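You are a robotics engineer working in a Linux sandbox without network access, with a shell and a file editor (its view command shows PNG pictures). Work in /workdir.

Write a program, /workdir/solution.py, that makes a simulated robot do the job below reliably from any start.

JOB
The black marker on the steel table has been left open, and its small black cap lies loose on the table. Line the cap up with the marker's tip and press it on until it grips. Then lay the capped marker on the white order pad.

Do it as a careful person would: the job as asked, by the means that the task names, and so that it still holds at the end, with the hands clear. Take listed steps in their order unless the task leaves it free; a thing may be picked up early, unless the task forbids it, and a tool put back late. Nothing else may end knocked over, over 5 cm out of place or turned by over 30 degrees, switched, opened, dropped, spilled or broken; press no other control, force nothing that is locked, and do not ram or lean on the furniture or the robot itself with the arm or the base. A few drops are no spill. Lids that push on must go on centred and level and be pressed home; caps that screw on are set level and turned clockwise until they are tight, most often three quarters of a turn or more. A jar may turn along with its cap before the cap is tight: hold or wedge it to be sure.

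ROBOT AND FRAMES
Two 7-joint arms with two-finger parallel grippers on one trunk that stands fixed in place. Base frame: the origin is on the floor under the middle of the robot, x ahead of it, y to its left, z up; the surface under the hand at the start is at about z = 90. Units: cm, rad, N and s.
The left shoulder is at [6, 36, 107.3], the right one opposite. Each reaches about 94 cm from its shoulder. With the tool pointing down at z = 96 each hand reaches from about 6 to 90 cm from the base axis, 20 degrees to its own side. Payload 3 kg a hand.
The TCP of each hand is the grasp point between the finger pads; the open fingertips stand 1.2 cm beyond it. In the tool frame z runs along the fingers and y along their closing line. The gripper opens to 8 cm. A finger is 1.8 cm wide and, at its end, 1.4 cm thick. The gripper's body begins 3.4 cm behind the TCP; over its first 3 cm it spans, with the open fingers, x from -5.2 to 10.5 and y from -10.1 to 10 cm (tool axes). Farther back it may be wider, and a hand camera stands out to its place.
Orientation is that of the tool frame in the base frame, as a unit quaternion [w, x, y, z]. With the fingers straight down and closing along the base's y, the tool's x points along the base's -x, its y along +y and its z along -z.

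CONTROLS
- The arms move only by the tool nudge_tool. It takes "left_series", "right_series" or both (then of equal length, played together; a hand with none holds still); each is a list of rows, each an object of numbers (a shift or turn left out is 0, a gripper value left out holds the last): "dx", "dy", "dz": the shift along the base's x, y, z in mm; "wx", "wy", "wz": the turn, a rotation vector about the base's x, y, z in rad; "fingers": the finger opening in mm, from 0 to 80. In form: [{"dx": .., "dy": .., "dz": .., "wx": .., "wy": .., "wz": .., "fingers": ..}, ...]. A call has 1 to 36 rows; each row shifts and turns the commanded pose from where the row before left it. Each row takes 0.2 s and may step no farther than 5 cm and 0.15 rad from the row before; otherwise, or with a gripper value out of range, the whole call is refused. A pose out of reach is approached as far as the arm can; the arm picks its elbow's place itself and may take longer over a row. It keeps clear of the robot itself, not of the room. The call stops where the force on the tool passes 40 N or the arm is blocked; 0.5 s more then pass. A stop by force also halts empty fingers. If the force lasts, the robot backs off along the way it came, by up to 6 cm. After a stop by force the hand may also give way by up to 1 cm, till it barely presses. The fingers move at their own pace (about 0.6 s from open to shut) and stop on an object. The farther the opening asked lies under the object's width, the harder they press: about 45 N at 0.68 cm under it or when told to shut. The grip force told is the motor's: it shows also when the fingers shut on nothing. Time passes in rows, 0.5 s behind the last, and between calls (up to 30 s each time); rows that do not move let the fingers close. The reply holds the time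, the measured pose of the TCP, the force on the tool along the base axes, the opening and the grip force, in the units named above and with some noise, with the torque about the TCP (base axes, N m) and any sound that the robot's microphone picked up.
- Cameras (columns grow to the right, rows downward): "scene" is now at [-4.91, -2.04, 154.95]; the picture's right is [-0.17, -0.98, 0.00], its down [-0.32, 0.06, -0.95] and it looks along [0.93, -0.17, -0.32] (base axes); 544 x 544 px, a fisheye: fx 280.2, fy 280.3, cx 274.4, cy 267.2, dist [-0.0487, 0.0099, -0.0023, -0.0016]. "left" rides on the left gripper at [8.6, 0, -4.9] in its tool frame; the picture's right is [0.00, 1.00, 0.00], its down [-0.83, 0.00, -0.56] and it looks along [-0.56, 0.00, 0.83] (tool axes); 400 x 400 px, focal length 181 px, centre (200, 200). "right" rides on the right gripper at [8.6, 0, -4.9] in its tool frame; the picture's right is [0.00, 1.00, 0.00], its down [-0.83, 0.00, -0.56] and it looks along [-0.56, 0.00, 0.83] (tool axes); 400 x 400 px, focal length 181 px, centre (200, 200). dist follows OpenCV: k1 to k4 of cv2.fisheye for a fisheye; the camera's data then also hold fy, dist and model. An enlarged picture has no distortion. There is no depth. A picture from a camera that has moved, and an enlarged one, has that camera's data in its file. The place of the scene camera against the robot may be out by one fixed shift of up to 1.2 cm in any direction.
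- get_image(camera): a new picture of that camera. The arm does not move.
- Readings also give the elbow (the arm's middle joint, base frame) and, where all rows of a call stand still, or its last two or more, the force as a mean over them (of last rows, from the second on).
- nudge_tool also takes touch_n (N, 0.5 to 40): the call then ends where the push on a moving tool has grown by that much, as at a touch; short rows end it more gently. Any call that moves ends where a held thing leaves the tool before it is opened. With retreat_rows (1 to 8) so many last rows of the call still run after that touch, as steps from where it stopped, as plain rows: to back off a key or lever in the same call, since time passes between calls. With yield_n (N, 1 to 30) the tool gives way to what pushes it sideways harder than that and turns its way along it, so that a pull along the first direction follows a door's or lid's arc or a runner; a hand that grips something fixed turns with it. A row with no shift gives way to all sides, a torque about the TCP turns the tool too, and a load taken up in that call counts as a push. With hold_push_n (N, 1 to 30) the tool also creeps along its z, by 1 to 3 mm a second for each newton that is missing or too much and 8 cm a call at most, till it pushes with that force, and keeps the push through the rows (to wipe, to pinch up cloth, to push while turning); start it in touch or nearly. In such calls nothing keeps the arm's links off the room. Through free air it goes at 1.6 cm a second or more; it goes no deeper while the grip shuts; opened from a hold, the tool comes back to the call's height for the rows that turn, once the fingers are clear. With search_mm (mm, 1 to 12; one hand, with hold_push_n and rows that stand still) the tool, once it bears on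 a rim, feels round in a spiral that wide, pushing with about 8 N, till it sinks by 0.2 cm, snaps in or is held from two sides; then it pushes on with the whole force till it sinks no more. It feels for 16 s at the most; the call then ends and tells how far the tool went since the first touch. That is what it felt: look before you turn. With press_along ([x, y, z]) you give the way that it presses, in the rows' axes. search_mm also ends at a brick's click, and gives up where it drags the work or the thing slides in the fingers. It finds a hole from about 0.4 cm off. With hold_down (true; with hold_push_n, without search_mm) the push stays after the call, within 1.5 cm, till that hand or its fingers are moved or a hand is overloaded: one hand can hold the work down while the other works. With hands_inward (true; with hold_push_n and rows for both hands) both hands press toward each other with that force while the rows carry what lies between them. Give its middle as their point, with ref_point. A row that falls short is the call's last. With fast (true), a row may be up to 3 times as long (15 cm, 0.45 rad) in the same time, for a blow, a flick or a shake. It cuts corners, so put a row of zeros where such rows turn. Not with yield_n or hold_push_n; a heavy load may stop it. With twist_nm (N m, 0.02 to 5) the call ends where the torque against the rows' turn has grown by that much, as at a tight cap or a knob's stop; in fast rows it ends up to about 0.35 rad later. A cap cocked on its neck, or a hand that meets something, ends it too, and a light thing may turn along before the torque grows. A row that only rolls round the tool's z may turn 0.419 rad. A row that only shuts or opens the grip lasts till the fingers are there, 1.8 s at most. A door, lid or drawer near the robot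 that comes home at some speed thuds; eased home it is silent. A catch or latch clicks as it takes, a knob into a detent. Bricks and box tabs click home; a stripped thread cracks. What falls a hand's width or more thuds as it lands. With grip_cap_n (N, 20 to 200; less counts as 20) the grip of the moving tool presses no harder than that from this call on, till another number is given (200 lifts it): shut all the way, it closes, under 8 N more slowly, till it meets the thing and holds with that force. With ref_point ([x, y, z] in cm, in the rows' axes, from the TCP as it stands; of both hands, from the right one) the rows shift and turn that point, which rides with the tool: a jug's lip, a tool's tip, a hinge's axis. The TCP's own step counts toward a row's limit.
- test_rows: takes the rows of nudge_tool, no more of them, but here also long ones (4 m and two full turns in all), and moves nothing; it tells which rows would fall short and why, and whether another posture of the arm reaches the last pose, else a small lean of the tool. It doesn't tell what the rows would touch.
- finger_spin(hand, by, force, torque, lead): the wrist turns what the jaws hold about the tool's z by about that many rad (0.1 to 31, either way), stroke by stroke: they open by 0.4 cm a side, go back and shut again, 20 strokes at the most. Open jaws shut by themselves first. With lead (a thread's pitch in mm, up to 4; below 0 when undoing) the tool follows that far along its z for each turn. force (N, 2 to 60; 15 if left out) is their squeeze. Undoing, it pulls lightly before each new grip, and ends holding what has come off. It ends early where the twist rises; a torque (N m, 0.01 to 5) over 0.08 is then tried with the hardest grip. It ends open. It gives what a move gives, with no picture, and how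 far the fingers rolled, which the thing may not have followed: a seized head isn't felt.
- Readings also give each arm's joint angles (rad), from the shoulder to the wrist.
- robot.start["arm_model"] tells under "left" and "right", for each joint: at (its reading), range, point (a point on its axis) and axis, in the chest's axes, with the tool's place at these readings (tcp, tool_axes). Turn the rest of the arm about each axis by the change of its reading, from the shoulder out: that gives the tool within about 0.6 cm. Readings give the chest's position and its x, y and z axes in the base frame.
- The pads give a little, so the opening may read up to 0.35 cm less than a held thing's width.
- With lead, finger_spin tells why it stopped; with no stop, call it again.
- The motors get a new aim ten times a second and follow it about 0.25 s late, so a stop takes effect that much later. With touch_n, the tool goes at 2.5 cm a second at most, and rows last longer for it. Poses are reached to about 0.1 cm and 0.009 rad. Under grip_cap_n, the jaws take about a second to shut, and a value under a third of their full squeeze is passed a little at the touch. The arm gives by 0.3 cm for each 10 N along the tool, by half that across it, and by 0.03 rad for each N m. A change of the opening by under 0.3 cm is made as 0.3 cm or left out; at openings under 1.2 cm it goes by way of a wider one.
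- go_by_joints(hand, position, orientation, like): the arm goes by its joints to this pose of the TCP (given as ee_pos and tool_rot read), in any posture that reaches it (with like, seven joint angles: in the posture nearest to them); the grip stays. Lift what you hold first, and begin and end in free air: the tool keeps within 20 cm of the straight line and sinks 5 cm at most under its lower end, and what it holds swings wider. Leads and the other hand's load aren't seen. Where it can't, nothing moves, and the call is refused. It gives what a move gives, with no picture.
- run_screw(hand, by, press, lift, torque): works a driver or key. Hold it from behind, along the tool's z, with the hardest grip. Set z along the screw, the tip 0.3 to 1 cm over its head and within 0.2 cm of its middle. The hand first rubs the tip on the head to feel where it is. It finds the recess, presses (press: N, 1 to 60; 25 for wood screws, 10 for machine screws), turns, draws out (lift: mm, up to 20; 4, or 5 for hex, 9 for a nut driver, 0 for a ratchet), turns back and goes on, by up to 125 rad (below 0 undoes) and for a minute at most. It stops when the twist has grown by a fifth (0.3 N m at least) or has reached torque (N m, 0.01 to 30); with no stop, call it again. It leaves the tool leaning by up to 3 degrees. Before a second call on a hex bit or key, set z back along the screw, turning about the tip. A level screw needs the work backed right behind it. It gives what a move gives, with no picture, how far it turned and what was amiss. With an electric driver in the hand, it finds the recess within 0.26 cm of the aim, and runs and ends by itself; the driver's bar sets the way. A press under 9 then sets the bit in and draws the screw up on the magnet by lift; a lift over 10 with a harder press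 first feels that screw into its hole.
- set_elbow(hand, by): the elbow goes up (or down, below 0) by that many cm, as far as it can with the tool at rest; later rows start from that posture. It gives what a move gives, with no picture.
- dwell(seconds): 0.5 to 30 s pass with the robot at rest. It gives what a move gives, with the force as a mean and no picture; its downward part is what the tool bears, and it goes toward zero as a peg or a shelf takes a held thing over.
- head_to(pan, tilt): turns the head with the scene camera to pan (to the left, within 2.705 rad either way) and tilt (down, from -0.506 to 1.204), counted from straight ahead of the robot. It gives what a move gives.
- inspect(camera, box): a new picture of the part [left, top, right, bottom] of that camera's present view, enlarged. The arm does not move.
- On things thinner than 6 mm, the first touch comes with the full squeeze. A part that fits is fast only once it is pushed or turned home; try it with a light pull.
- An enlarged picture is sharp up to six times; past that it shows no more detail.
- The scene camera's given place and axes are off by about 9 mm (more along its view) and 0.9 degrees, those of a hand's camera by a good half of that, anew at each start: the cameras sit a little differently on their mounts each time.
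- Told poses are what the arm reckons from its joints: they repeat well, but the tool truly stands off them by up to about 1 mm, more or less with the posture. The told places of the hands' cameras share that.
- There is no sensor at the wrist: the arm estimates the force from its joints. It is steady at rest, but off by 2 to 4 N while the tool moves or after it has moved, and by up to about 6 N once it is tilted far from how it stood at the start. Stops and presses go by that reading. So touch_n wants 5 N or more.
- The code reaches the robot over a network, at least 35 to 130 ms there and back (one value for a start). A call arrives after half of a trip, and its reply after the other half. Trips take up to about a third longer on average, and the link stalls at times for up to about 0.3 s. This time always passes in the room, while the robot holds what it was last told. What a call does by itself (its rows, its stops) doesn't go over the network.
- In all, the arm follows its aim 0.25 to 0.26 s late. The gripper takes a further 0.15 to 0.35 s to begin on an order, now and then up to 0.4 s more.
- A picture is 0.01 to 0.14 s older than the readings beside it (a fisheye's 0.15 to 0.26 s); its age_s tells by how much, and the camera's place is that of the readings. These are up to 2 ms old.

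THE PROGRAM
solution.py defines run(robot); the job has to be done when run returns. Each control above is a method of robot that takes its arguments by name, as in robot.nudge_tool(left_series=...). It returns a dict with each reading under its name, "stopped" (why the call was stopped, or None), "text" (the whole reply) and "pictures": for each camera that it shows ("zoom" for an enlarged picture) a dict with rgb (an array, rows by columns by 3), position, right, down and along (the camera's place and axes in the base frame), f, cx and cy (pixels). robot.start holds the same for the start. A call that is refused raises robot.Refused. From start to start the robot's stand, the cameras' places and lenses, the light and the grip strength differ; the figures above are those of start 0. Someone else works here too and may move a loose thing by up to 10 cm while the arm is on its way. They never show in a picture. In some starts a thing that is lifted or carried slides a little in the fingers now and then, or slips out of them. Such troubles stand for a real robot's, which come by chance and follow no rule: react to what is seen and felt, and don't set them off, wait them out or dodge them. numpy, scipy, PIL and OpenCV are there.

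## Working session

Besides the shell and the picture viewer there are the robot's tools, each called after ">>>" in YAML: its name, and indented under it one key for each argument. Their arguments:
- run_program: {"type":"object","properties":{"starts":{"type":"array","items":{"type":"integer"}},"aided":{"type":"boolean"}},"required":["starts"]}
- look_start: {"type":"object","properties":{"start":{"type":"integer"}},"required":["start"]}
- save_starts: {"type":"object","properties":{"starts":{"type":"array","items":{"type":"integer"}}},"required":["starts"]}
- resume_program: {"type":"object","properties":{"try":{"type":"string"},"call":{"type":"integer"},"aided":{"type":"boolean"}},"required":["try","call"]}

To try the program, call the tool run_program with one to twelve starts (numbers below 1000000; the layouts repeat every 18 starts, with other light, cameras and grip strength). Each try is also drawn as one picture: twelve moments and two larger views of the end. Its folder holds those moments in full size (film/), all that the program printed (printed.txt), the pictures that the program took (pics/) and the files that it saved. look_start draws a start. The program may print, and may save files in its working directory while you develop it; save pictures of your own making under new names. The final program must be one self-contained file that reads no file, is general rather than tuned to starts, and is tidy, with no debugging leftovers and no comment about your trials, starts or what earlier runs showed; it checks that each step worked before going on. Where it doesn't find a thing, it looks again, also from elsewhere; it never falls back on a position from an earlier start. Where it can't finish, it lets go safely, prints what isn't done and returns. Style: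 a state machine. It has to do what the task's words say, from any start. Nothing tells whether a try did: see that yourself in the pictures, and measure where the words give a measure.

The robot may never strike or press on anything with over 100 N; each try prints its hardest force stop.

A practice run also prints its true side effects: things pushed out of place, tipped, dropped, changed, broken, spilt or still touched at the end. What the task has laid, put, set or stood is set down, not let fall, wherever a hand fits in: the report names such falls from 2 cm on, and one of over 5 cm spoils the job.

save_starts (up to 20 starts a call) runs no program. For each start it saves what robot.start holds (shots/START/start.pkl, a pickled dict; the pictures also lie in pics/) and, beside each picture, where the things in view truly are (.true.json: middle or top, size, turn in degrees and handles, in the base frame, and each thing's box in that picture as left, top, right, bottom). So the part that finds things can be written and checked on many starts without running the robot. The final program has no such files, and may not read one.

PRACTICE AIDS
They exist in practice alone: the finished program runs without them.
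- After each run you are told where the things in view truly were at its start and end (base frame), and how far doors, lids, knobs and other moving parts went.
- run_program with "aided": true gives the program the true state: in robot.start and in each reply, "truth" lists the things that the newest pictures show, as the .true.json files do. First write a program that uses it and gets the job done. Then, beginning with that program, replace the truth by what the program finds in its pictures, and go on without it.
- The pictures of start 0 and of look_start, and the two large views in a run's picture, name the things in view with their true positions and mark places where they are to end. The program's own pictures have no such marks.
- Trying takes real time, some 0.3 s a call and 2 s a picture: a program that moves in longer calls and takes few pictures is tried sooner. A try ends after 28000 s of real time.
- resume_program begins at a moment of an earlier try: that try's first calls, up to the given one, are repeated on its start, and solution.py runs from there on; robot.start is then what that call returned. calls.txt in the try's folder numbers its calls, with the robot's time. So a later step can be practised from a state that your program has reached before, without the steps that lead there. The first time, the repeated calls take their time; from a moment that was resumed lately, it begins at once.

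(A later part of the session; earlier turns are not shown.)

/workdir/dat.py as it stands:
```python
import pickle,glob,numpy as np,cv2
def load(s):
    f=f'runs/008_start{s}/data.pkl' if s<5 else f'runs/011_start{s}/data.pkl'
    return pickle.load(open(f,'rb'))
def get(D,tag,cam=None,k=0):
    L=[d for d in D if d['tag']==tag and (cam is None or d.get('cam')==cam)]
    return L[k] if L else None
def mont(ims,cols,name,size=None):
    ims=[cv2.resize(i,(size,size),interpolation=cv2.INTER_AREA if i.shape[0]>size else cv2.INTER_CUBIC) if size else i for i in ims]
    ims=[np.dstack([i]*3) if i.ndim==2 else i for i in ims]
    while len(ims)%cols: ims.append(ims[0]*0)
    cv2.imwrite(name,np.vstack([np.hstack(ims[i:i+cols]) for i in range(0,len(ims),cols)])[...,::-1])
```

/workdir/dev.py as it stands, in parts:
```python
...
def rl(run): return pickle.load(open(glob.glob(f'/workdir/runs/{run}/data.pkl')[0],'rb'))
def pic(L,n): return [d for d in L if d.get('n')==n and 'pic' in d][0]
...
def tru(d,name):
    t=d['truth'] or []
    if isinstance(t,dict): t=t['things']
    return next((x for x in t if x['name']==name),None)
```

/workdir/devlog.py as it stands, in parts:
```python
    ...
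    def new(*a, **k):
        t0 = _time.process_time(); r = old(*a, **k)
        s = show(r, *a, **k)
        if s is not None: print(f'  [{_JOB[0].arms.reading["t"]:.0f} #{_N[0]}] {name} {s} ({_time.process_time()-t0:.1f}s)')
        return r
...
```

```bash
cd /workdir && cat src/h_job.py; cat t_room.py dev.py
```

```text
# ---------------------------------------------------------------------------------------------
# The job
# ---------------------------------------------------------------------------------------------
class State(Enum):
    PREPARE = auto()
    SURVEY = auto()
    TAKE_CAP = auto()
    TAKE_MARKER = auto()
    LINE_UP = auto()
    PRESS = auto()
    RELEASE = auto()
    LAY_DOWN = auto()
    CHECK = auto()
    RECOVER = auto()
    START_OVER = auto()
    GIVE_UP = auto()
    END = auto()


SURVEY_STANDS = [(63, -1), (55, -10), (69, 8)]
MOST_VISITS = 12
POKES = [(radius * np.cos(angle), radius * np.sin(angle)) for radius, count in ((0, 1), (0.08, 6), (0.16, 10))
         for angle in np.arange(count) * 2 * np.pi / count]


class Job(Skills):
    """The state machine. Each state has a method of its name, which returns the next state."""

    def __init__(self, robot):
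        super().__init__(robot)
        self.visits, self.setbacks = Counter(), Counter()
        self.calibrated = set()
        self.corrections = {}
        self.joining = None

    def run(self):
        state = State.PREPARE
        while state is not State.END:
            self.visits[state] += 1
            if self.visits[state] > MOST_VISITS:
                state = State.GIVE_UP
            try:
                state = getattr(self, state.name.lower())()
            except Trouble as trouble:
                print(f'{state.name}: {trouble}')
                self.setbacks[state] += 1
                state = State.RECOVER if self.setbacks[state] % 3 else State.START_OVER

    def is_capped(self):
        marker = self.holds.get(RIGHT) or self.resting.get(RIGHT)
        return marker is not None and marker.shape is CAPPED

    def next_step(self):
        if self.room is None:
            return State.PREPARE
        if not self.is_capped() and LEFT not in self.holds:
            return State.TAKE_CAP
        if RIGHT not in self.holds:
            return State.TAKE_MARKER
        return State.LAY_DOWN if self.is_capped() else State.LINE_UP

    def prepare(self):
        """Raises the open hands over the table, at another place each time, and calibrates their cameras."""
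        x, y = SURVEY_STANDS[(self.visits[State.PREPARE] - 1) % len(SURVEY_STANDS)]
        height = TABLE + 35
        self.arms.go({hand: pose((height - self.arms.tool(hand)[2, 3]) * Z) @ self.arms.tool(hand) for hand in HANDS})
        self.arms.go({hand: facing(0, (x, y + 15 * SIDE[hand], height)) for hand in HANDS}, still=2)
        self.arms.lower_head()
        for hand in HANDS:
            self.arms.set_fingers(hand, 8)
            if hand not in self.calibrated:
                self.arms.calibrate(hand)
                self.calibrated.add(hand)
        return State.SURVEY

    def survey(self):
        """Finds the marker, the cap and the pad, and maps what stands round them."""
        def best_seen(find, what):
            best = surest([])
            for hand in (RIGHT, LEFT):
                if best.share <= CERTAIN[best.shape]:
                    best = surest([best, find(hand, self.arms.tool(hand)[:3, 3] * [1, 1, 0] + [8, 0, TABLE])])
            if best.share <= (LIKELY if best.shape else PAD_SEEN):
                raise Trouble(f'the {what} is not to be seen')
            return best

        pad = best_seen(lambda hand, point: find_pad(self.arms.look(hand, point, 45), Plan(point, 40, 0.4),
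                                                     self.arms.blockers()), 'order pad')
        parts = {RIGHT: best_seen(lambda hand, point: self.search(hand, self.shapes[RIGHT], point, 24, []), 'marker')}
        if parts[RIGHT].shape is MARKER:
            parts[LEFT] = best_seen(lambda hand, point: self.search(hand, [CAP], point, 24, [parts[RIGHT][:2]]), 'cap')

        stands_at, views = {hand: self.arms.tool(hand) for hand in HANDS}, {hand: [] for hand in HANDS}
        for shift in (0 * X, 4 * X, -4 * X, 4 * Y, -4 * Y):
            self.arms.go({hand: pose(shift) @ stands_at[hand] for hand in HANDS}, still=2)
            for hand in HANDS:
                views[hand].append(self.arms.view(hand, (200, 160), 150))
        self.room = Room(np.vstack([stereo_points(views[hand]) for hand in HANDS]), pad.placed, parts.values())
        self.resting = parts
        if LEFT in parts and not stands(parts[LEFT].placed):
            self.locate(LEFT)
        return self.next_step()

    def take(self, hand):
        if not self.pick_up(hand):
            self.set_aside(hand)
        return self.next_step()

    def take_cap(self):
        return self.take(LEFT)

    def take_marker(self):
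        return self.take(RIGHT)

    def true_tool(self, hand):
        """The told pose of the tool, corrected by what the cameras have shown."""
        return self.arms.tool(hand) @ self.corrections[hand]

    def sighted_pose(self, hand):
        return self.true_tool(hand) @ self.holds[hand].grip

    def tool_for(self, hand, placed):
        return placed @ inverse(self.corrections[hand] @ self.holds[hand].grip)

    def measure(self, play):
        """Measures the cap and the marker, as they face each other, with all three cameras."""
        marker = self.sighted_pose(RIGHT)
        views = [self.arms.look(LEFT, moved(marker, 2.8 * Z), 4.7), self.arms.look(RIGHT, moved(marker, 2.3 * Z), 3.5),
                 self.arms.look_from_head(moved(marker, 1.3 * Z))]
        for hand, view in zip(HANDS, views):
            view.camera = self.true_tool(hand) @ self.arms.mounts[hand]
        seen = measure_holds(views, [self.true_tool(hand) for hand in HANDS], [self.holds[hand] for hand in HANDS],
                             self.arms.blockers(), play)
        if seen.shares.mean(0).min() < POSSIBLE:
            raise Trouble('the parts do not show clearly in the hands')
        for hand, hold, placed in zip(HANDS, seen.holds, seen.places):
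            self.holds[hand] = hold
            self.corrections[hand] = inverse(self.arms.tool(hand)) @ placed @ inverse(hold.grip)

    def steer_cap(self, gap, offset=(0, 0)):
        """Brings the cap exactly in line with the marker, its mouth this far from the seat."""
        for _ in range(3):
            wanted = opposite(self.sighted_pose(RIGHT), gap, offset)
            miss = inverse(wanted) @ self.sighted_pose(LEFT)
            if np.hypot(*miss[:2, 3]) < 0.045 and near(miss, pose(), 0.1, 0.015):
                return
            self.arms.go({LEFT: self.tool_for(LEFT, wanted)}, step=0.4, still=3, touch_n=10)

    def push_cap(self, distance):
        """Moves the cap toward the seat; returns the force along the marker that the right hand then feels."""
        self.arms.move({LEFT: pose(-distance * self.joining) @ self.arms.tool(LEFT)}, step=0.3, still=3)
        return -self.arms.force(RIGHT) @ self.joining

    def gap_to_seat(self):
        return (self.sighted_pose(LEFT) - self.sighted_pose(RIGHT))[:3, 3] @ self.joining

    def line_up(self):
        """Holds the two parts facing each other low over the table and corrects for how they sit in the hands."""
        self.corrections = {hand: pose() for hand in HANDS}
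        options = []
        for inward, y, height, heading in grid([5, 6.5, 8, 10], span(-22, 4, 2), [9, 11, 13, 16, 20, 25], [1.4, 1.57]):
            site = presented((self.room.front + inward, y, TABLE + height), heading)
            places = [(LEFT, opposite(site, 0)), (LEFT, opposite(site, 9)), (RIGHT, site)]
            free_below = self.room.distance(moved(site, CAPPED.axis()) * [1, 1, 0] + TABLE * Z).min()
            cost = 0.5 * height + 0.3 * (10 - inward) + 0.1 * abs(y + 10) + 5 * (1.57 - heading) + 0.4 * max(0, 3 - free_below)
            options.append(Option(cost, [self.stance(hand, self.tool_for(hand, placed)) for hand, placed in places], site))
        site = self.choose(options, 2.0, [], self.site_in_reach, 'join the parts')
        self.make_way(LEFT, moved(site, -6 * Z))
        self.travel(RIGHT, self.tool_for(RIGHT, site))
        self.travel(LEFT, self.tool_for(LEFT, opposite(site, 9)))
        self.joining = site[:3, 2]
        wanted = {LEFT: opposite(site, 4.5), RIGHT: site}
        self.arms.go({LEFT: self.tool_for(LEFT, wanted[LEFT])}, step=1.0, still=2)
        for _ in range(4):
            self.measure(1.5)
            was_close = all(near(self.sighted_pose(hand), wanted[hand], 0.6, 0.07) for hand in HANDS)
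            self.arms.go({hand: self.tool_for(hand, wanted[hand]) for hand in HANDS}, step=0.5, still=2)
            if was_close:
                return State.PRESS
        raise Trouble('the parts do not stay in line')

    def site_in_reach(self, option):
        cap, marker = option.stances[1:]
        return self.in_reach(Option(0, [marker], None)) and self.in_reach(Option(0, [cap], None))

    def press(self):
        """Slides the cap over the tip, feeling for the neck, and presses until it snaps home."""
        self.steer_cap(NECK_LENGTH + 0.35)
        self.measure(0.4)
        for offset in POKES:
            self.steer_cap(NECK_LENGTH + 0.3, offset)
            unloaded = self.push_cap(0)
            if self.push_cap(0.95) - unloaded < 3 and self.gap_to_seat() < NECK_LENGTH - 0.45:
                break
            self.push_cap(-0.95)
        else:
            raise Trouble('the cap does not go over the neck')

        self.shapes[RIGHT] = [CAPPED, MARKER]
        self.arms.heard = ''
        for distance in (2.4, 0.4, 0.4, 0.4, 0.4):
            push = self.push_cap(distance) - unloaded
            if push > (15 if 'snap' in self.arms.heard else 26):
                break
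        if 'snap' not in self.arms.heard:
            raise Trouble('the cap did not snap on')
        for _ in range(4):
            if push > 3:
                push = self.push_cap(-(push - 1.5) / 15) - unloaded
        return State.RELEASE

    def release(self):
        """Leaves the cap on the marker and draws the left hand off it."""
        self.resting[LEFT] = Found(CAP, self.arms.held_pose(LEFT), 0.0)
        del self.holds[LEFT]
        self.holds[RIGHT] = self.holds[RIGHT]._replace(shape=CAPPED)
        self.arms.set_fingers(LEFT, 4.5)
        self.part_hands()
        if 'pop' in self.arms.heard:
            self.holds[RIGHT] = self.holds[RIGHT]._replace(shape=MARKER)
            raise Trouble('the cap has come off again')
        return State.LAY_DOWN

    def part_hands(self):
        if self.joining is not None:
            away, self.joining = 7 * self.joining, None
            self.arms.move({LEFT: pose(away) @ self.arms.tool(LEFT)}, step=1.0)

    def lay_down(self):
        """Sees where the pad lies now, and lays the capped marker well inside it."""
        self.locate_pad(LEFT)
        self.park(LEFT)
        pad, hold, options = self.room.pad, self.holds[RIGHT], []
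        lengthwise = np.arctan(np.tan(heading_of(pad[:3, 0])))
        for along, across, heading in grid(span(-2, 1, 0.5), span(-3, 3, 1), span(-2, 2, 0.125)):
            point = pad[:3, 3] + along * level(lengthwise) + across * level(lengthwise + np.pi / 2)
            tool = putting(hold, heading, np.array([*point[:2], TABLE + PAD_HEIGHT]))
            margin = self.room.within_pad(moved(tool @ hold.grip, CAPPED.axis())).min()
            if margin > 1.0:
                cost = abs(along + 0.8) + 0.7 * abs(across) + 2 * abs(heading) + 3 * max(0, 2 - margin)
                options.append(Option(cost, self.put_stances(RIGHT, tool), tool))
        self.put_down(RIGHT, self.choose(options, 2.0, self.obstacles(RIGHT), self.in_reach, 'lay the marker on the pad'))
        return State.CHECK

    def check(self):
        """Makes sure from above that the marker lies on the pad with its cap on, and takes the hands away."""
        self.arms.set_fingers(RIGHT, 8)
        marker = self.locate(RIGHT)
        if marker.shape is not CAPPED:
            raise Trouble('the marker has no cap on')
        self.locate_pad(RIGHT)
        if self.room.within_pad(moved(marker.placed, CAPPED.axis())).min() < 0.3:
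            raise Trouble('the marker does not lie wholly on the pad')
        self.park(RIGHT)
        print('The capped marker lies on the order pad.')
        return State.END

    def free_hands(self):
        """Notes what has been lost, parts the hands and lifts them off the table."""
        for hand in HANDS:
            if hand in self.holds and not self.arms.grips_something(hand):
                self.resting[hand] = Found(self.holds[hand].shape, self.arms.held_pose(hand), 0.0)
                del self.holds[hand]
        self.part_hands()
        for hand in HANDS:
            if hand not in self.holds and self.arms.gap(hand) < 2.5:
                self.arms.set_fingers(hand, 2.8)
            if self.arms.tool(hand)[2, 3] < TABLE + 5:
                self.arms.move({hand: pose(5.5 * Z) @ self.arms.tool(hand)}, step=1.0)

    def recover(self):
        self.free_hands()
        return self.next_step()

    def clear_away(self):
        """Puts down whatever is held and parks both hands."""
        self.free_hands()
        if self.room is not None:
            for hand in sorted(HANDS, key=lambda hand: hand in self.holds):
                if hand in self.holds:
                    self.make_way(OTHER[hand], self.arms.tool(hand)[:3, 3])
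                    self.set_aside(hand)
                self.park(hand)

    def start_over(self):
        self.clear_away()
        return State.PREPARE

    def give_up(self):
        try:
            self.clear_away()
        except Trouble:
            for hand in list(self.holds):
                with suppress(Trouble):
                    self.arms.move({hand: pose(-35 * Z) @ self.arms.tool(hand)}, step=0.5, touch_n=8)
                with suppress(Trouble):
                    self.let_go(hand)
        print('Not done:', 'laying the marker on the order pad.' if self.is_capped()
              else 'putting the cap on the marker and laying it on the order pad.')
        return State.END


def run(robot):
    Job(robot).run()
from dev import *
import sys
L=rl(sys.argv[1]); r=[d for d in L if 'room' in d][0]
room=Room(r['room'].astype(float),r['pad'],[Found(s,p,1) for s,p in zip((MARKER,CAP),r['parts'])])
H=(room.field<0).sum(2)*.5-2
im=cv2.applyColorMap(np.clip(H*10,0,255).astype('uint8'),cv2.COLORMAP_JET); k=6
im=cv2.resize(im,None,fx=k,fy=k,interpolation=cv2.INTER_NEAREST)
def px(p): return (int((p[1]+55)*2*k),int((p[0]-35)*2*k))
for c0,c1 in zip(PAD_CORNERS,PAD_CORNERS[1:]+PAD_CORNERS[:1]): cv2.line(im,px(moved(r['pad'],c0)),px(moved(r['pad'],c1)),(255,255,255))
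a=moved(r['parts'][0],MARKER.axis()); cv2.line(im,px(a[0]),px(a[-1]),(255,255,255),3)
for x in range(40,105,10): cv2.putText(im,str(x),px((x,-54)),0,.5,(255,255,255))
for y in range(-50,55,10): cv2.putText(im,str(y),px((37,y)),0,.5,(255,255,255))
cv2.imwrite('/tmp/a.png',im)
def worst(tool,op):
    P=hand_surface(op); W=moved(tool,P); d=room.distance(W); g=np.where(P[:,2]>-1,5,1)*(W[:,2]-room.ground(W)); k=d.argmin()
    return f'room {d[k]:.1f} at tool {P[k]} world {W[k]} ground {g.min():.1f}'
mk=Found(MARKER,r['parts'][0],1)
for g in sorted(grasps(mk,room),key=lambda g:g.cost):
    if g.usable and g.opening==4: print(round(g.cost,1),g.tool[:3,3],np.degrees(turn_between(facing(0),g.tool)).round(),worst(g.tool,g.opening),'|',worst(above(g.tool),g.opening)[:9])
for h in (-14,0,10,24):
    t=facing(np.radians(h),r['pad'][:3,3]+[-2,-.3,1.4]); print(h,worst(t,2.8))
from dat import *
import glob
np.set_printoptions(precision=2,suppress=True,linewidth=200)
for f in sorted(glob.glob('/workdir/src/[a-h]_*.py')): exec(compile(open(f).read(),f,'exec'))
def tool(r,h):
    q=r[h+'_tool_rot'];return pose(r[h+'_ee_pos'],Rotation.from_quat([*q[1:],q[0]]).as_matrix())
def told(p): return pose(p['position'],np.column_stack([p['right'],p['down'],p['along']]))
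def draw(sightings,blockers=(),gamma=0.7,k=2):
    ims={}
    for s,o in zip(sightings,outlines_of(sightings,blockers)):
        im=ims.setdefault(id(s.view),cv2.resize((255*(s.view.rgb/255.)**gamma).astype('uint8'),None,fx=k,fy=k,interpolation=cv2.INTER_CUBIC))
        if len(o.points):
            for u,dk in zip(s.view.trace(o,s.placed)[0],o.darker): cv2.circle(im,tuple(np.round((u+.5)*k-.5).astype(int)),1,(0,255,0) if dk else (255,255,0),-1)
    return list(ims.values())

def rl(run): return pickle.load(open(glob.glob(f'/workdir/runs/{run}/data.pkl')[0],'rb'))
def pic(L,n): return [d for d in L if d.get('n')==n and 'pic' in d][0]
def vw(d):
    if d['cam']=='scene': return View(d['pic'],told(d['pic']))
    return View(d['pic'],d['tools'][HANDS.index(d['cam'])]@d['mount'])
def blk(d): return [(Boxes(fingers(g+.1)+PALM),t) for g,t in zip(d['gaps'],d['tools'])]
def tru(d,name):
    t=d['truth'] or []
    if isinstance(t,dict): t=t['things']
    return next((x for x in t if x['name']==name),None)
```

```bash
cd /workdir && python t_room.py 020_start100; python -c "
from PIL import Image
import glob
fs=sorted(glob.glob('runs/020_start100/film/*.png'))
print(Image.open(fs[0]).size)
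ims=[Image.open(f) for f in fs]
W,H=ims[0].size
box=(int(W*.3),int(H*.2),int(W*.7),int(H*.55))
out=Image.new('RGB',(4*400,3*350))
for i,im in enumerate(ims): out.paste(im.crop(box).resize((400,350),Image.LANCZOS),((i%4)*400,(i//4)*350))
out.save('/tmp/b.png')
"; cat runs/020_start100/calls.txt | cut -c1-160 | sed -n 100,150p
```

```text
0.2 [73.52 -9.71 91.4 ] [ 0.  0. 12.] room 0.4 at tool [ 1.05 -4.7  -0.7 ] world [ 73.49 -14.53  92.1 ] ground 1.5 | room 3.5 
0.9 [72.74 -9.88 91.4 ] [ 0.  0. 12.] room -0.0 at tool [ 1.05 -4.7  -0.7 ] world [ 72.71 -14.7   92.1 ] ground 1.5 | room 3.8 
1.1 [73.52 -9.71 91.53] [  1. -10.  12.] room 0.2 at tool [ 1.05 -4.7  -0.7 ] world [ 73.39 -14.55  92.05] ground 1.5 | room 3.7 
1.5 [ 71.96 -10.05  91.4 ] [ 0.  0. 12.] room -0.2 at tool [ 0.  -4.7 -0.7] world [ 72.96 -14.64  92.1 ] ground 1.5 | room 4.0 
1.7 [72.74 -9.88 91.53] [  1. -10.  12.] room 0.0 at tool [ 1.05 -4.7  -0.7 ] world [ 72.61 -14.72  92.05] ground 1.5 | room 4.0 
2.3 [ 71.96 -10.05  91.53] [  1. -10.  12.] room 0.1 at tool [ 0.  -4.7 -0.7] world [ 72.84 -14.67  92.22] ground 1.5 | room 4.1 
-14 room 1.3 at tool [ -7.   -6.4 -14.5] world [ 74.23   3.4  107.04] ground 2.8
0 room -0.5 at tool [ -7.   -7.5 -14.5] world [ 75.99   3.8  107.04] ground 2.8
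10 room -0.8 at tool [ -7.   -7.5 -13.5] world [ 77.19   5.13 106.04] ground 2.8
24 room 0.1 at tool [ -7.   -7.5 -11.5] world [ 78.44   7.3  104.04] ground 2.8
(640, 400)
100 128.8 s nudge_tool
101 130.4 s nudge_tool
102 132.7 s nudge_tool
103 132.8 s test_rows
104 132.9 s test_rows
105 136.5 s nudge_tool
106 136.6 s test_rows
107 136.7 s test_rows
108 139.6 s nudge_tool
109 139.7 s inspect
110 140.4 s test_rows
111 143.3 s nudge_tool
112 143.6 s test_rows
113 143.7 s test_rows
114 143.8 s test_rows
115 143.9 s test_rows
116 144.0 s test_rows
117 144.1 s test_rows
118 144.3 s test_rows
119 144.4 s test_rows
120 144.6 s test_rows
121 144.7 s test_rows
122 144.8 s test_rows
123 147.5 s nudge_tool
124 148.5 s nudge_tool
125 150.7 s nudge_tool
126 152.6 s nudge_tool
127 154.0 s nudge_tool
128 155.9 s nudge_tool
129 157.9 s nudge_tool
130 158.1 s test_rows
131 159.1 s nudge_tool
132 159.1 s test_rows
133 159.3 s test_rows
134 163.3 s nudge_tool
135 163.4 s inspect
136 166.8 s inspect
137 169.5 s test_rows
138 169.5 s test_rows
139 169.6 s test_rows
140 169.9 s test_rows
141 170.0 s test_rows
142 170.2 s test_rows
143 171.4 s nudge_tool
144 171.4 s inspect
145 172.1 s test_rows
146 176.1 s nudge_tool
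```

View /tmp/a.png

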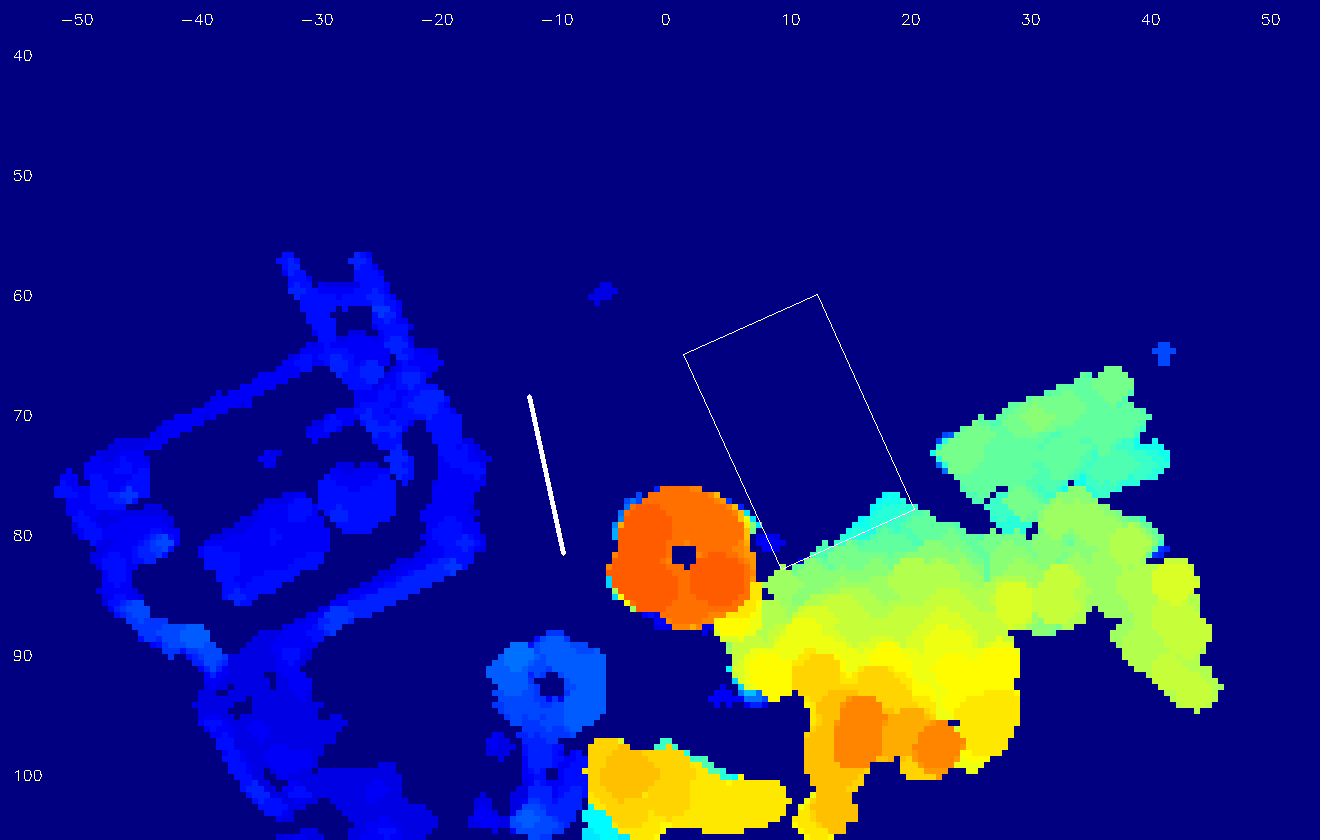

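View /tmp/b.png

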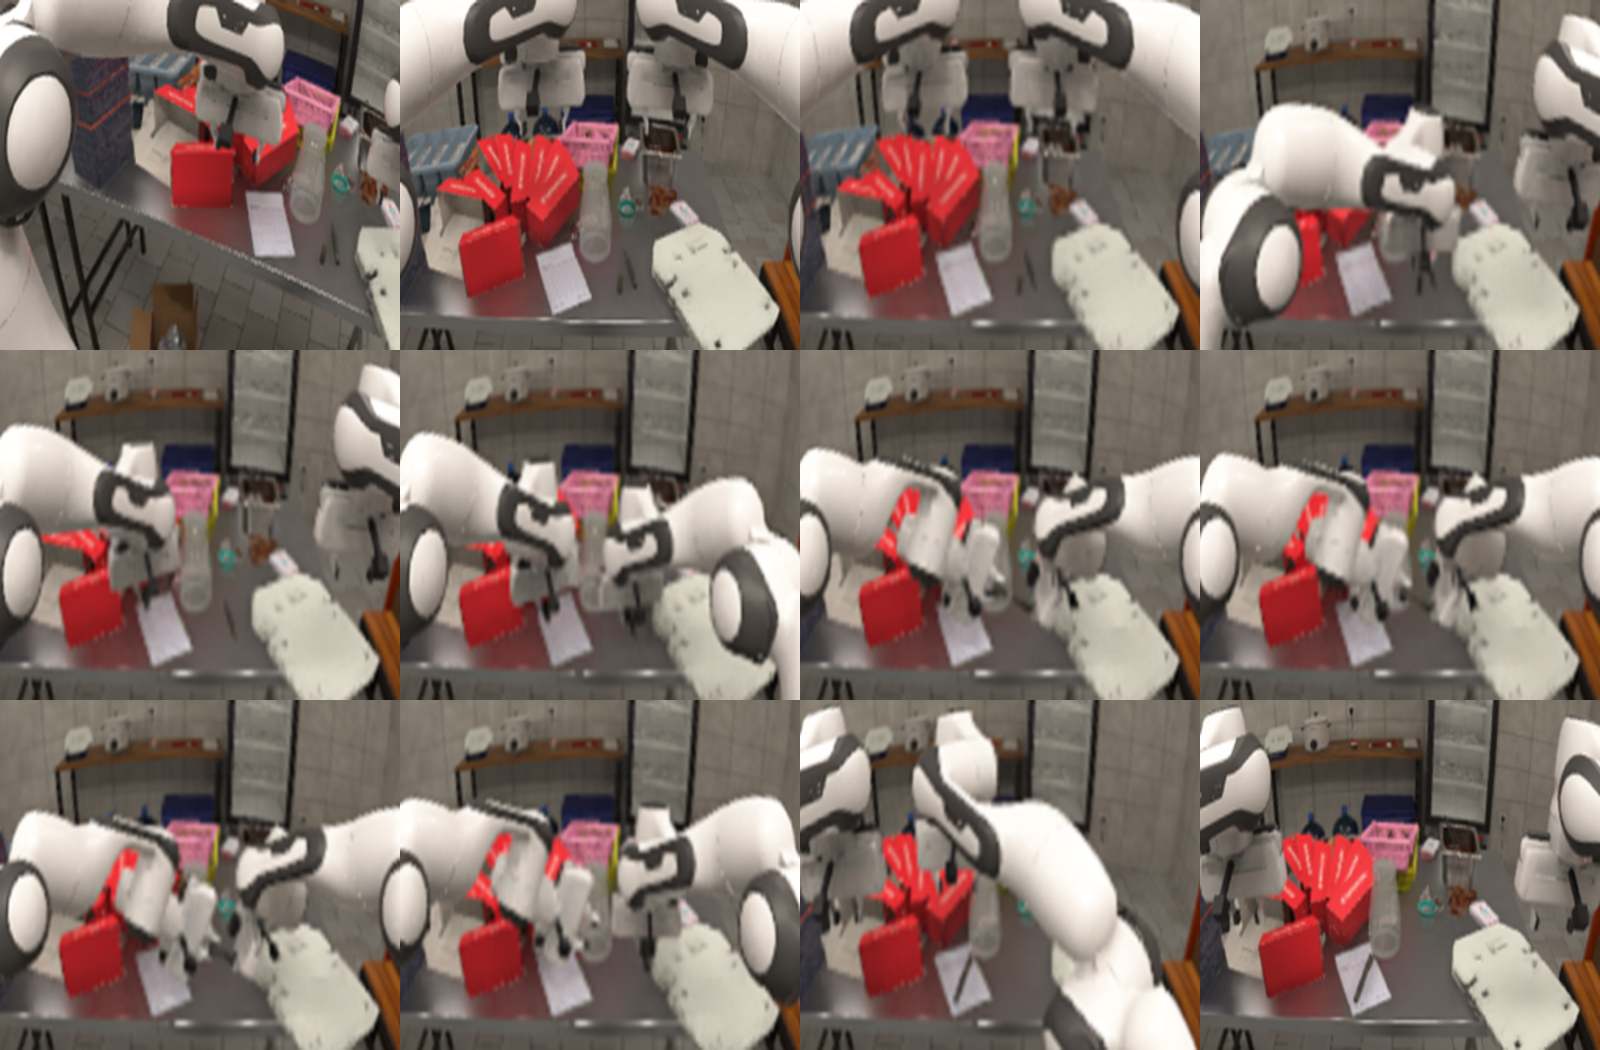

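```bash
cd /workdir && cat > t_bot.py <<'EOF'
from dev import *
import sys
for run in sys.argv[1:]:
    for f in sorted(glob.glob(f'/workdir/runs/{run}/data.pkl')):
        L=pickle.load(open(f,'rb')); last=None; out=[]
        for d in L:
            if 'pic' in d:
                b=tru(d,'water bottle')
                if b:
                    s=(tuple(b['centre']),b['yaw'],b['tilt'])
                    if s!=last: out.append(f"#{d['n']} {s}")
                    last=s
        print(f.split('/')[-2],*out)
EOF
python t_bot.py '020_*' '019_*' '018_*' '017_*'; cat kin.py | head -60
```

```text
020_start100
020_start101
020_start102
020_start103
020_start104
020_start105
020_start106
020_start107
020_start108
020_start109
020_start110
020_start111
019_start10
019_start13
019_start15
019_start16
019_start8
019_start9
018_start3
017_start14
017_start3
import numpy as np, pickle
from scipy.spatial.transform import Rotation as Rot
def q2R(q): return Rot.from_quat([q[1],q[2],q[3],q[0]]).as_matrix()
class Arm:
    def __init__(s,m):
        s.at=np.array(m['at']);s.rng=np.array(m['range']);s.pt=np.array(m['point'])+[0,0,107.3];s.ax=np.array(m['axis']);s.ax/=np.linalg.norm(s.ax,axis=1)[:,None]
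        s.tcp=np.array(m['tcp'])+[0,0,107.3];s.R=np.array(m['tool_axes']).T
    def fk(s,q):
        R=np.eye(3);t=np.zeros(3);P=[];A=[]
        for i in range(7):
            P.append(R@s.pt[i]+t);A.append(R@s.ax[i])
            r=Rot.from_rotvec(s.ax[i]*(q[i]-s.at[i])).as_matrix()
            t=R@(s.pt[i]-r@s.pt[i])+t;R=R@r
        return R@s.tcp+t,R@s.R,np.array(P),np.array(A)
    def ik(s,q,p,R,n=40):
        q=np.array(q,float)
        p0,R0,_,_=s.fk(q);w=Rot.from_matrix(R@R0.T).as_rotvec()
        for k in range(n+15):
            a=min(1,(k+1)/n)
            pt=p0+a*(p-p0);Rt=Rot.from_rotvec(a*w).as_matrix()@R0
            for _ in range(2):
                x,Rx,P,A=s.fk(q)
                J=np.vstack([np.cross(A,x-P).T/30,A.T]);e=np.r_[(pt-x)/30,Rot.from_matrix(Rt@Rx.T).as_rotvec()]
                q=np.clip(q+J.T@np.linalg.solve(J@J.T+1e-3*np.eye(6),e),s.rng[:,0],s.rng[:,1])
        x,Rx,P,A=s.fk(q)
        return q,np.linalg.norm(x-p),Rot.from_matrix(R@Rx.T).magnitude(),P
def frame(z,x):
    z=np.array(z,float);z/=np.linalg.norm(z);x=np.array(x,float);x-=z*(x@z);x/=np.linalg.norm(x);return np.c_[x,np.cross(z,x),z]
if __name__=='__main__':
    np.set_printoptions(precision=2,suppress=True,linewidth=200)
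    for i in range(0,18,3):
        s=pickle.load(open(f'shots/{i}/start.pkl','rb'))
        for h in ('left','right'):
            p=s['pictures'][h];R=q2R(s[h+'_tool_rot'])
            print(i,h,R.T@(p['position']-s[h+'_ee_pos']),R.T@p['along']*100,R.T@p['right']*100,p['f'],p['cx'],p['cy'])
        p=s['pictures']['scene'];print('   ',p['f'],p['cx'],p['cy'])
    s=pickle.load(open('shots/0/start.pkl','rb'))
    L=Arm(s['arm_model']['left']);Rr=Arm(s['arm_model']['right'])
    for az in (90,60,45,120):
      for el in (0,25,45):
        a,e=np.radians(az),np.radians(el)
        d=np.array([np.cos(a)*np.cos(e),np.sin(a)*np.cos(e),np.sin(e)])
        up=np.array([0,0,1.])-d*d[2];up/=np.linalg.norm(up)
        tip=np.array([59,-8,104.])
        q,ep,er,P=Rr.ik(Rr.at,tip-8*d,frame(-up,-d));print(az,el,'R',q,round(ep,2),round(er,2),P[3],P[5])
        for name,x in (('up',up),('down',-up),('near',np.cross(up,d)),('far',-np.cross(up,d))):
            q,ep,er,P=L.ik(L.at,tip+2*d,frame(-d,x));print('      L',name,q,round(ep,2),round(er,2),P[3],P[5])
```

```bash
cd /workdir && python - <<'EOF'
from dev import *
L=rl('020_start100')
for d in L:
    if 'pic' in d and d['truth']:
        t=d['truth']; t=t['things'] if isinstance(t,dict) else t
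        print(d['n'],d['cam'],[x['name'] for x in t][:30]); 
        if d['n']>12: break
print(sorted({x['name'] for d in L if 'pic' in d and d['truth'] for x in (d['truth']['things'] if isinstance(d['truth'],dict) else d['truth'])}))
print([(d['n'],d['cam']) for d in L if 'pic' in d])
ims=[cv2.resize(pic(L,n)['pic']['rgb'],(500,500)) for n in (109,135,144)]
cv2.imwrite('/tmp/a.png',np.hstack(ims)[...,::-1])
EOF
ls runs/020_start100/pics | tail -12; tail -c 1500 runs/020_start100/calls.txt | tail -3; grep -v '^$' runs/020_start100/printed.txt | tail -5
```

```text
4 scene ['marker', 'order pad', 'bottle cap', 'corner tab', 'corner tab', 'corner tab', 'corner tab', 'corner tab', 'lid side flap', 'lid side flap', 'marker cap', 'lid side flap', 'frosted bottle', 'box lid', 'side wall panel', 'side wall panel']
5 left ['marker', 'order pad', 'bottle cap', 'corner tab', 'corner tab', 'corner tab', 'corner tab', 'corner tab', 'lid side flap', 'lid side flap', 'marker cap', 'lid side flap', 'frosted bottle', 'box lid', 'side wall panel', 'side wall panel']
6 left ['marker', 'order pad', 'bottle cap', 'corner tab', 'corner tab', 'corner tab', 'corner tab', 'corner tab', 'lid side flap', 'lid side flap', 'marker cap', 'lid side flap', 'frosted bottle', 'box lid', 'side wall panel', 'side wall panel']
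7 right ['marker', 'order pad', 'bottle cap', 'corner tab', 'corner tab', 'corner tab', 'corner tab', 'corner tab', 'lid side flap', 'lid side flap', 'marker cap', 'lid side flap', 'frosted bottle', 'box lid', 'side wall panel', 'side wall panel']
8 right ['marker', 'order pad', 'bottle cap', 'corner tab', 'corner tab', 'corner tab', 'corner tab', 'corner tab', 'lid side flap', 'lid side flap', 'marker cap', 'lid side flap', 'frosted bottle', 'box lid', 'side wall panel', 'side wall panel']
9 right ['marker', 'order pad', 'bottle cap', 'corner tab', 'corner tab', 'corner tab', 'corner tab', 'corner tab', 'lid side flap', 'lid side flap', 'marker cap', 'lid side flap', 'frosted bottle', 'box lid', 'side wall panel', 'side wall panel']
10 right ['marker', 'order pad', 'bottle cap', 'corner tab', 'corner tab', 'corner tab', 'corner tab', 'corner tab', 'lid side flap', 'lid side flap', 'marker cap', 'lid side flap', 'frosted bottle', 'box lid', 'side wall panel', 'side wall panel']
11 right ['marker', 'order pad', 'bottle cap', 'corner tab', 'corner tab', 'corner tab', 'corner tab', 'corner tab', 'lid side flap', 'lid side flap', 'marker cap', 'lid side flap', 'frosted bottle', 'box lid', 'side wall panel', 'side wall panel']
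12 right ['marker', 'order pad', 'bottle cap', 'corner tab', 'corner tab', 'corner tab', 'corner tab', 'corner tab', 'lid side flap', 'lid side flap', 'marker cap', 'lid side flap', 'frosted bottle', 'box lid', 'side wall panel', 'side wall panel']
13 right ['marker', 'order pad', 'bottle cap', 'corner tab', 'corner tab', 'corner tab', 'corner tab', 'corner tab', 'lid side flap', 'lid side flap', 'marker cap', 'lid side flap', 'frosted bottle', 'box lid', 'side wall panel', 'side wall panel']
['bottle cap', 'box lid', 'corner tab', 'crumpled wrapper', 'fried-chicken box', 'frosted bottle', 'lid side flap', 'marker', 'marker cap', 'order pad', 'side wall panel', 'teal-rimmed cup']
[(4, 'scene'), (5, 'left'), (6, 'left'), (7, 'right'), (8, 'right'), (9, 'right'), (10, 'right'), (11, 'right'), (12, 'right'), (13, 'right'), (15, 'left'), (16, 'right'), (18, 'left'), (19, 'right'), (21, 'left'), (22, 'right'), (24, 'left'), (25, 'right'), (27, 'left'), (28, 'right'), (35, 'left'), (40, 'left'), (57, 'right'), (63, 'right'), (78, 'left'), (79, 'right'), (80, 'scene'), (82, 'left'), (83, 'right'), (84, 'scene'), (89, 'left'), (90, 'right'), (91, 'scene'), (109, 'left'), (135, 'right'), (136, 'right'), (144, 'right')]
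105_zoom.json
105_zoom.png
106_zoom.json
106_zoom.png
128_zoom.json
128_zoom.png
157_zoom.json
157_zoom.png
158_zoom.json
158_zoom.png
166_zoom.json
166_zoom.png
144 171.4 s inspect
145 172.1 s test_rows
146 176.1 s nudge_tool
  [171 #143] travel right [ 60.93  11.89 114.  ] r[0. 0. 0.] (0.0s)
  [171 #144] find_pad pad [70.95 12.19 91.02] 25 sh 0.95 (0.5s)
  [176 #146] travel right [ 46. -33. 120.] r[0. 0. 0.] (0.0s)
The capped marker lies on the order pad.
  [176 #146] check ==> END (6.5s)
```

View /tmp/a.png

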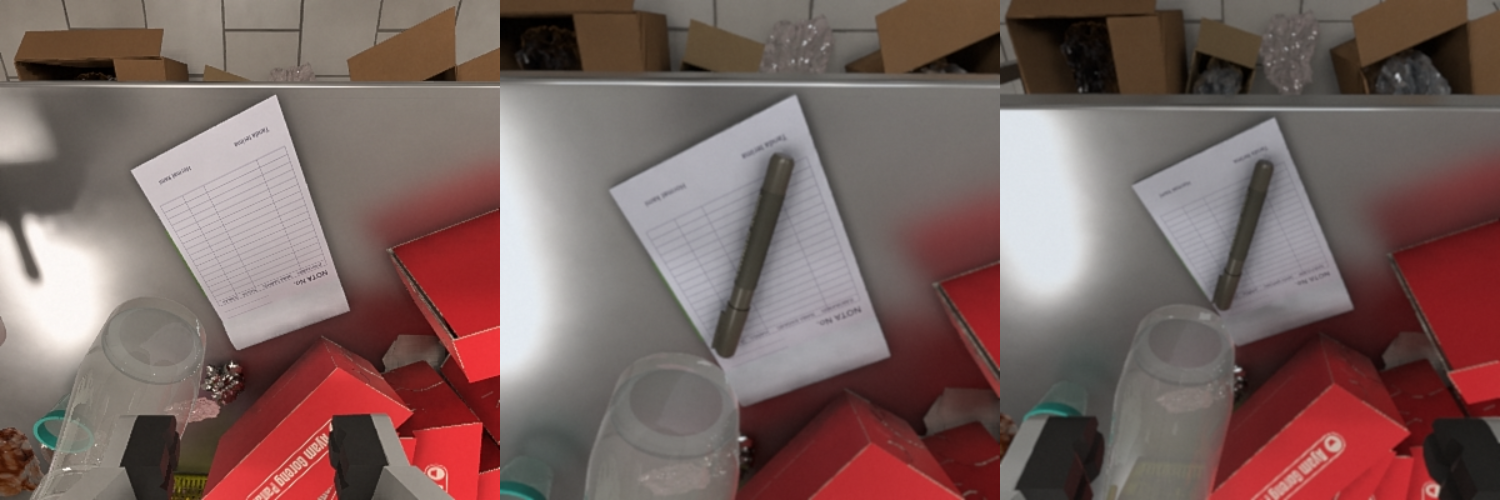

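```bash
cd /workdir && sed -i "s/water bottle/frosted bottle/" t_bot.py && python t_bot.py '020_*' '019_*' '018_*' '017_*' | cut -c1-260
```

```text
020_start100 #4 ((80.9, 1.7, 99.4), -70.0, 0) #135 ((82.2, 5.2, 99.4), -104.0, 0)
020_start101 #4 ((75.9, 1.7, 99.4), -70.0, 0)
020_start102 #4 ((80.9, 1.7, 99.4), -70.0, 0) #131 ((82.1, 4.7, 99.4), -98.0, 0)
020_start103 #4 ((75.9, 1.7, 99.4), -70.0, 0)
020_start104 #4 ((75.9, 1.7, 99.4), -70.0, 0)
020_start105 #4 ((75.9, 1.7, 99.4), -70.0, 0)
020_start106 #4 ((75.9, 1.7, 99.4), -70.0, 0)
020_start107 #4 ((75.9, 1.7, 99.4), -70.0, 0)
020_start108 #4 ((75.9, -3.3, 99.4), -70.0, 0)
020_start109 #4 ((80.9, 1.7, 99.4), -70.0, 0) #128 ((82.2, 3.3, 99.4), -82.0, 0)
020_start110 #4 ((75.9, 1.7, 99.4), -70.0, 0)
020_start111 #4 ((75.9, -3.3, 99.4), -70.0, 0)
019_start10 #4 ((80.9, 1.7, 99.4), -70.0, 0)
019_start13 #4 ((75.9, 1.7, 99.4), -70.0, 0)
019_start15 #4 ((75.9, 1.7, 99.4), -70.0, 0)
019_start16 #4 ((75.9, 1.7, 99.4), -70.0, 0)
019_start8 #4 ((75.9, 1.7, 99.4), -70.0, 0)
019_start9 #4 ((75.9, -3.3, 99.4), -70.0, 0)
018_start3 #4 ((75.9, -3.3, 99.4), -70.0, 0)
017_start14 #4 ((75.9, 1.7, 99.4), -70.0, 0)
017_start3 #4 ((75.9, -3.3, 99.4), -70.0, 0)
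```

```bash
cd /workdir && cat > t_moved.py <<'EOF'
from dev import *
import sys
for run in sys.argv[1:]:
    for f in sorted(glob.glob(f'/workdir/runs/{run}/data.pkl')):
        L=pickle.load(open(f,'rb')); first={}; out={}
        for d in L:
            if 'pic' in d and d['truth']:
                t=d['truth']; t=t['things'] if isinstance(t,dict) else t
                names=[x['name'] for x in t]
                for b in t:
                    if b['name'] in ('marker','marker cap','corner tab','lid side flap','side wall panel') or names.count(b['name'])>1: continue
                    a=first.setdefault(b['name'],b)
                    dd=np.linalg.norm(np.subtract(a['centre'],b['centre'])); dy=abs((a['yaw']-b['yaw']+180)%360-180)
                    if dd>0.15 or dy>1.5: out.setdefault(b['name'],[d['n']]); out[b['name']][1:]=[round(dd,1),dy]
        print(f.split('/')[-2],out)
EOF
python t_moved.py '020_*' '019_*' '018_*' '017_*' | cut -c1-260; python - <<'EOF'
from dev import *
L=rl('020_start100'); d=pic(L,5)
for n in ('frosted bottle','order pad','marker','marker cap'): print(tru(d,n))
EOF
```

```text
{'name': 'frosted bottle', 'centre': [80.9, 1.7, 99.4], 'size': [10.3, 10.3, 18.8], 'yaw': -70.0, 'tilt': 0, 'foot_top_z': [90.0, 108.8]}
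{'name': 'order pad', 'centre': [70.8, 11.8, 90.7], 'size': [12.2, 19.6, 1.5], 'yaw': -66.0, 'tilt': 0, 'foot_top_z': [90.0, 91.5]}
{'name': 'marker', 'centre': [74.3, -9.5, 90.7], 'size': [1.5, 1.5, 13.3], 'yaw': -78.0, 'tilt': 90, 'foot_top_z': [89.8, 91.6]}
{'name': 'marker cap', 'centre': [67.1, -6.0, 92.1], 'size': [1.8, 2.0, 4.3], 'yaw': -90.0, 'tilt': 0, 'foot_top_z': [90.0, 94.3]}Traceback (most recent call last):
  File "/workdir/t_moved.py", line 13, in <module>
    dd=np.linalg.norm(np.subtract(a['centre'],b['centre'])); dy=abs((a['yaw']-b['yaw']+180)%360-180)
                                                                     ~^^^^^^^
KeyError: 'yaw'
```

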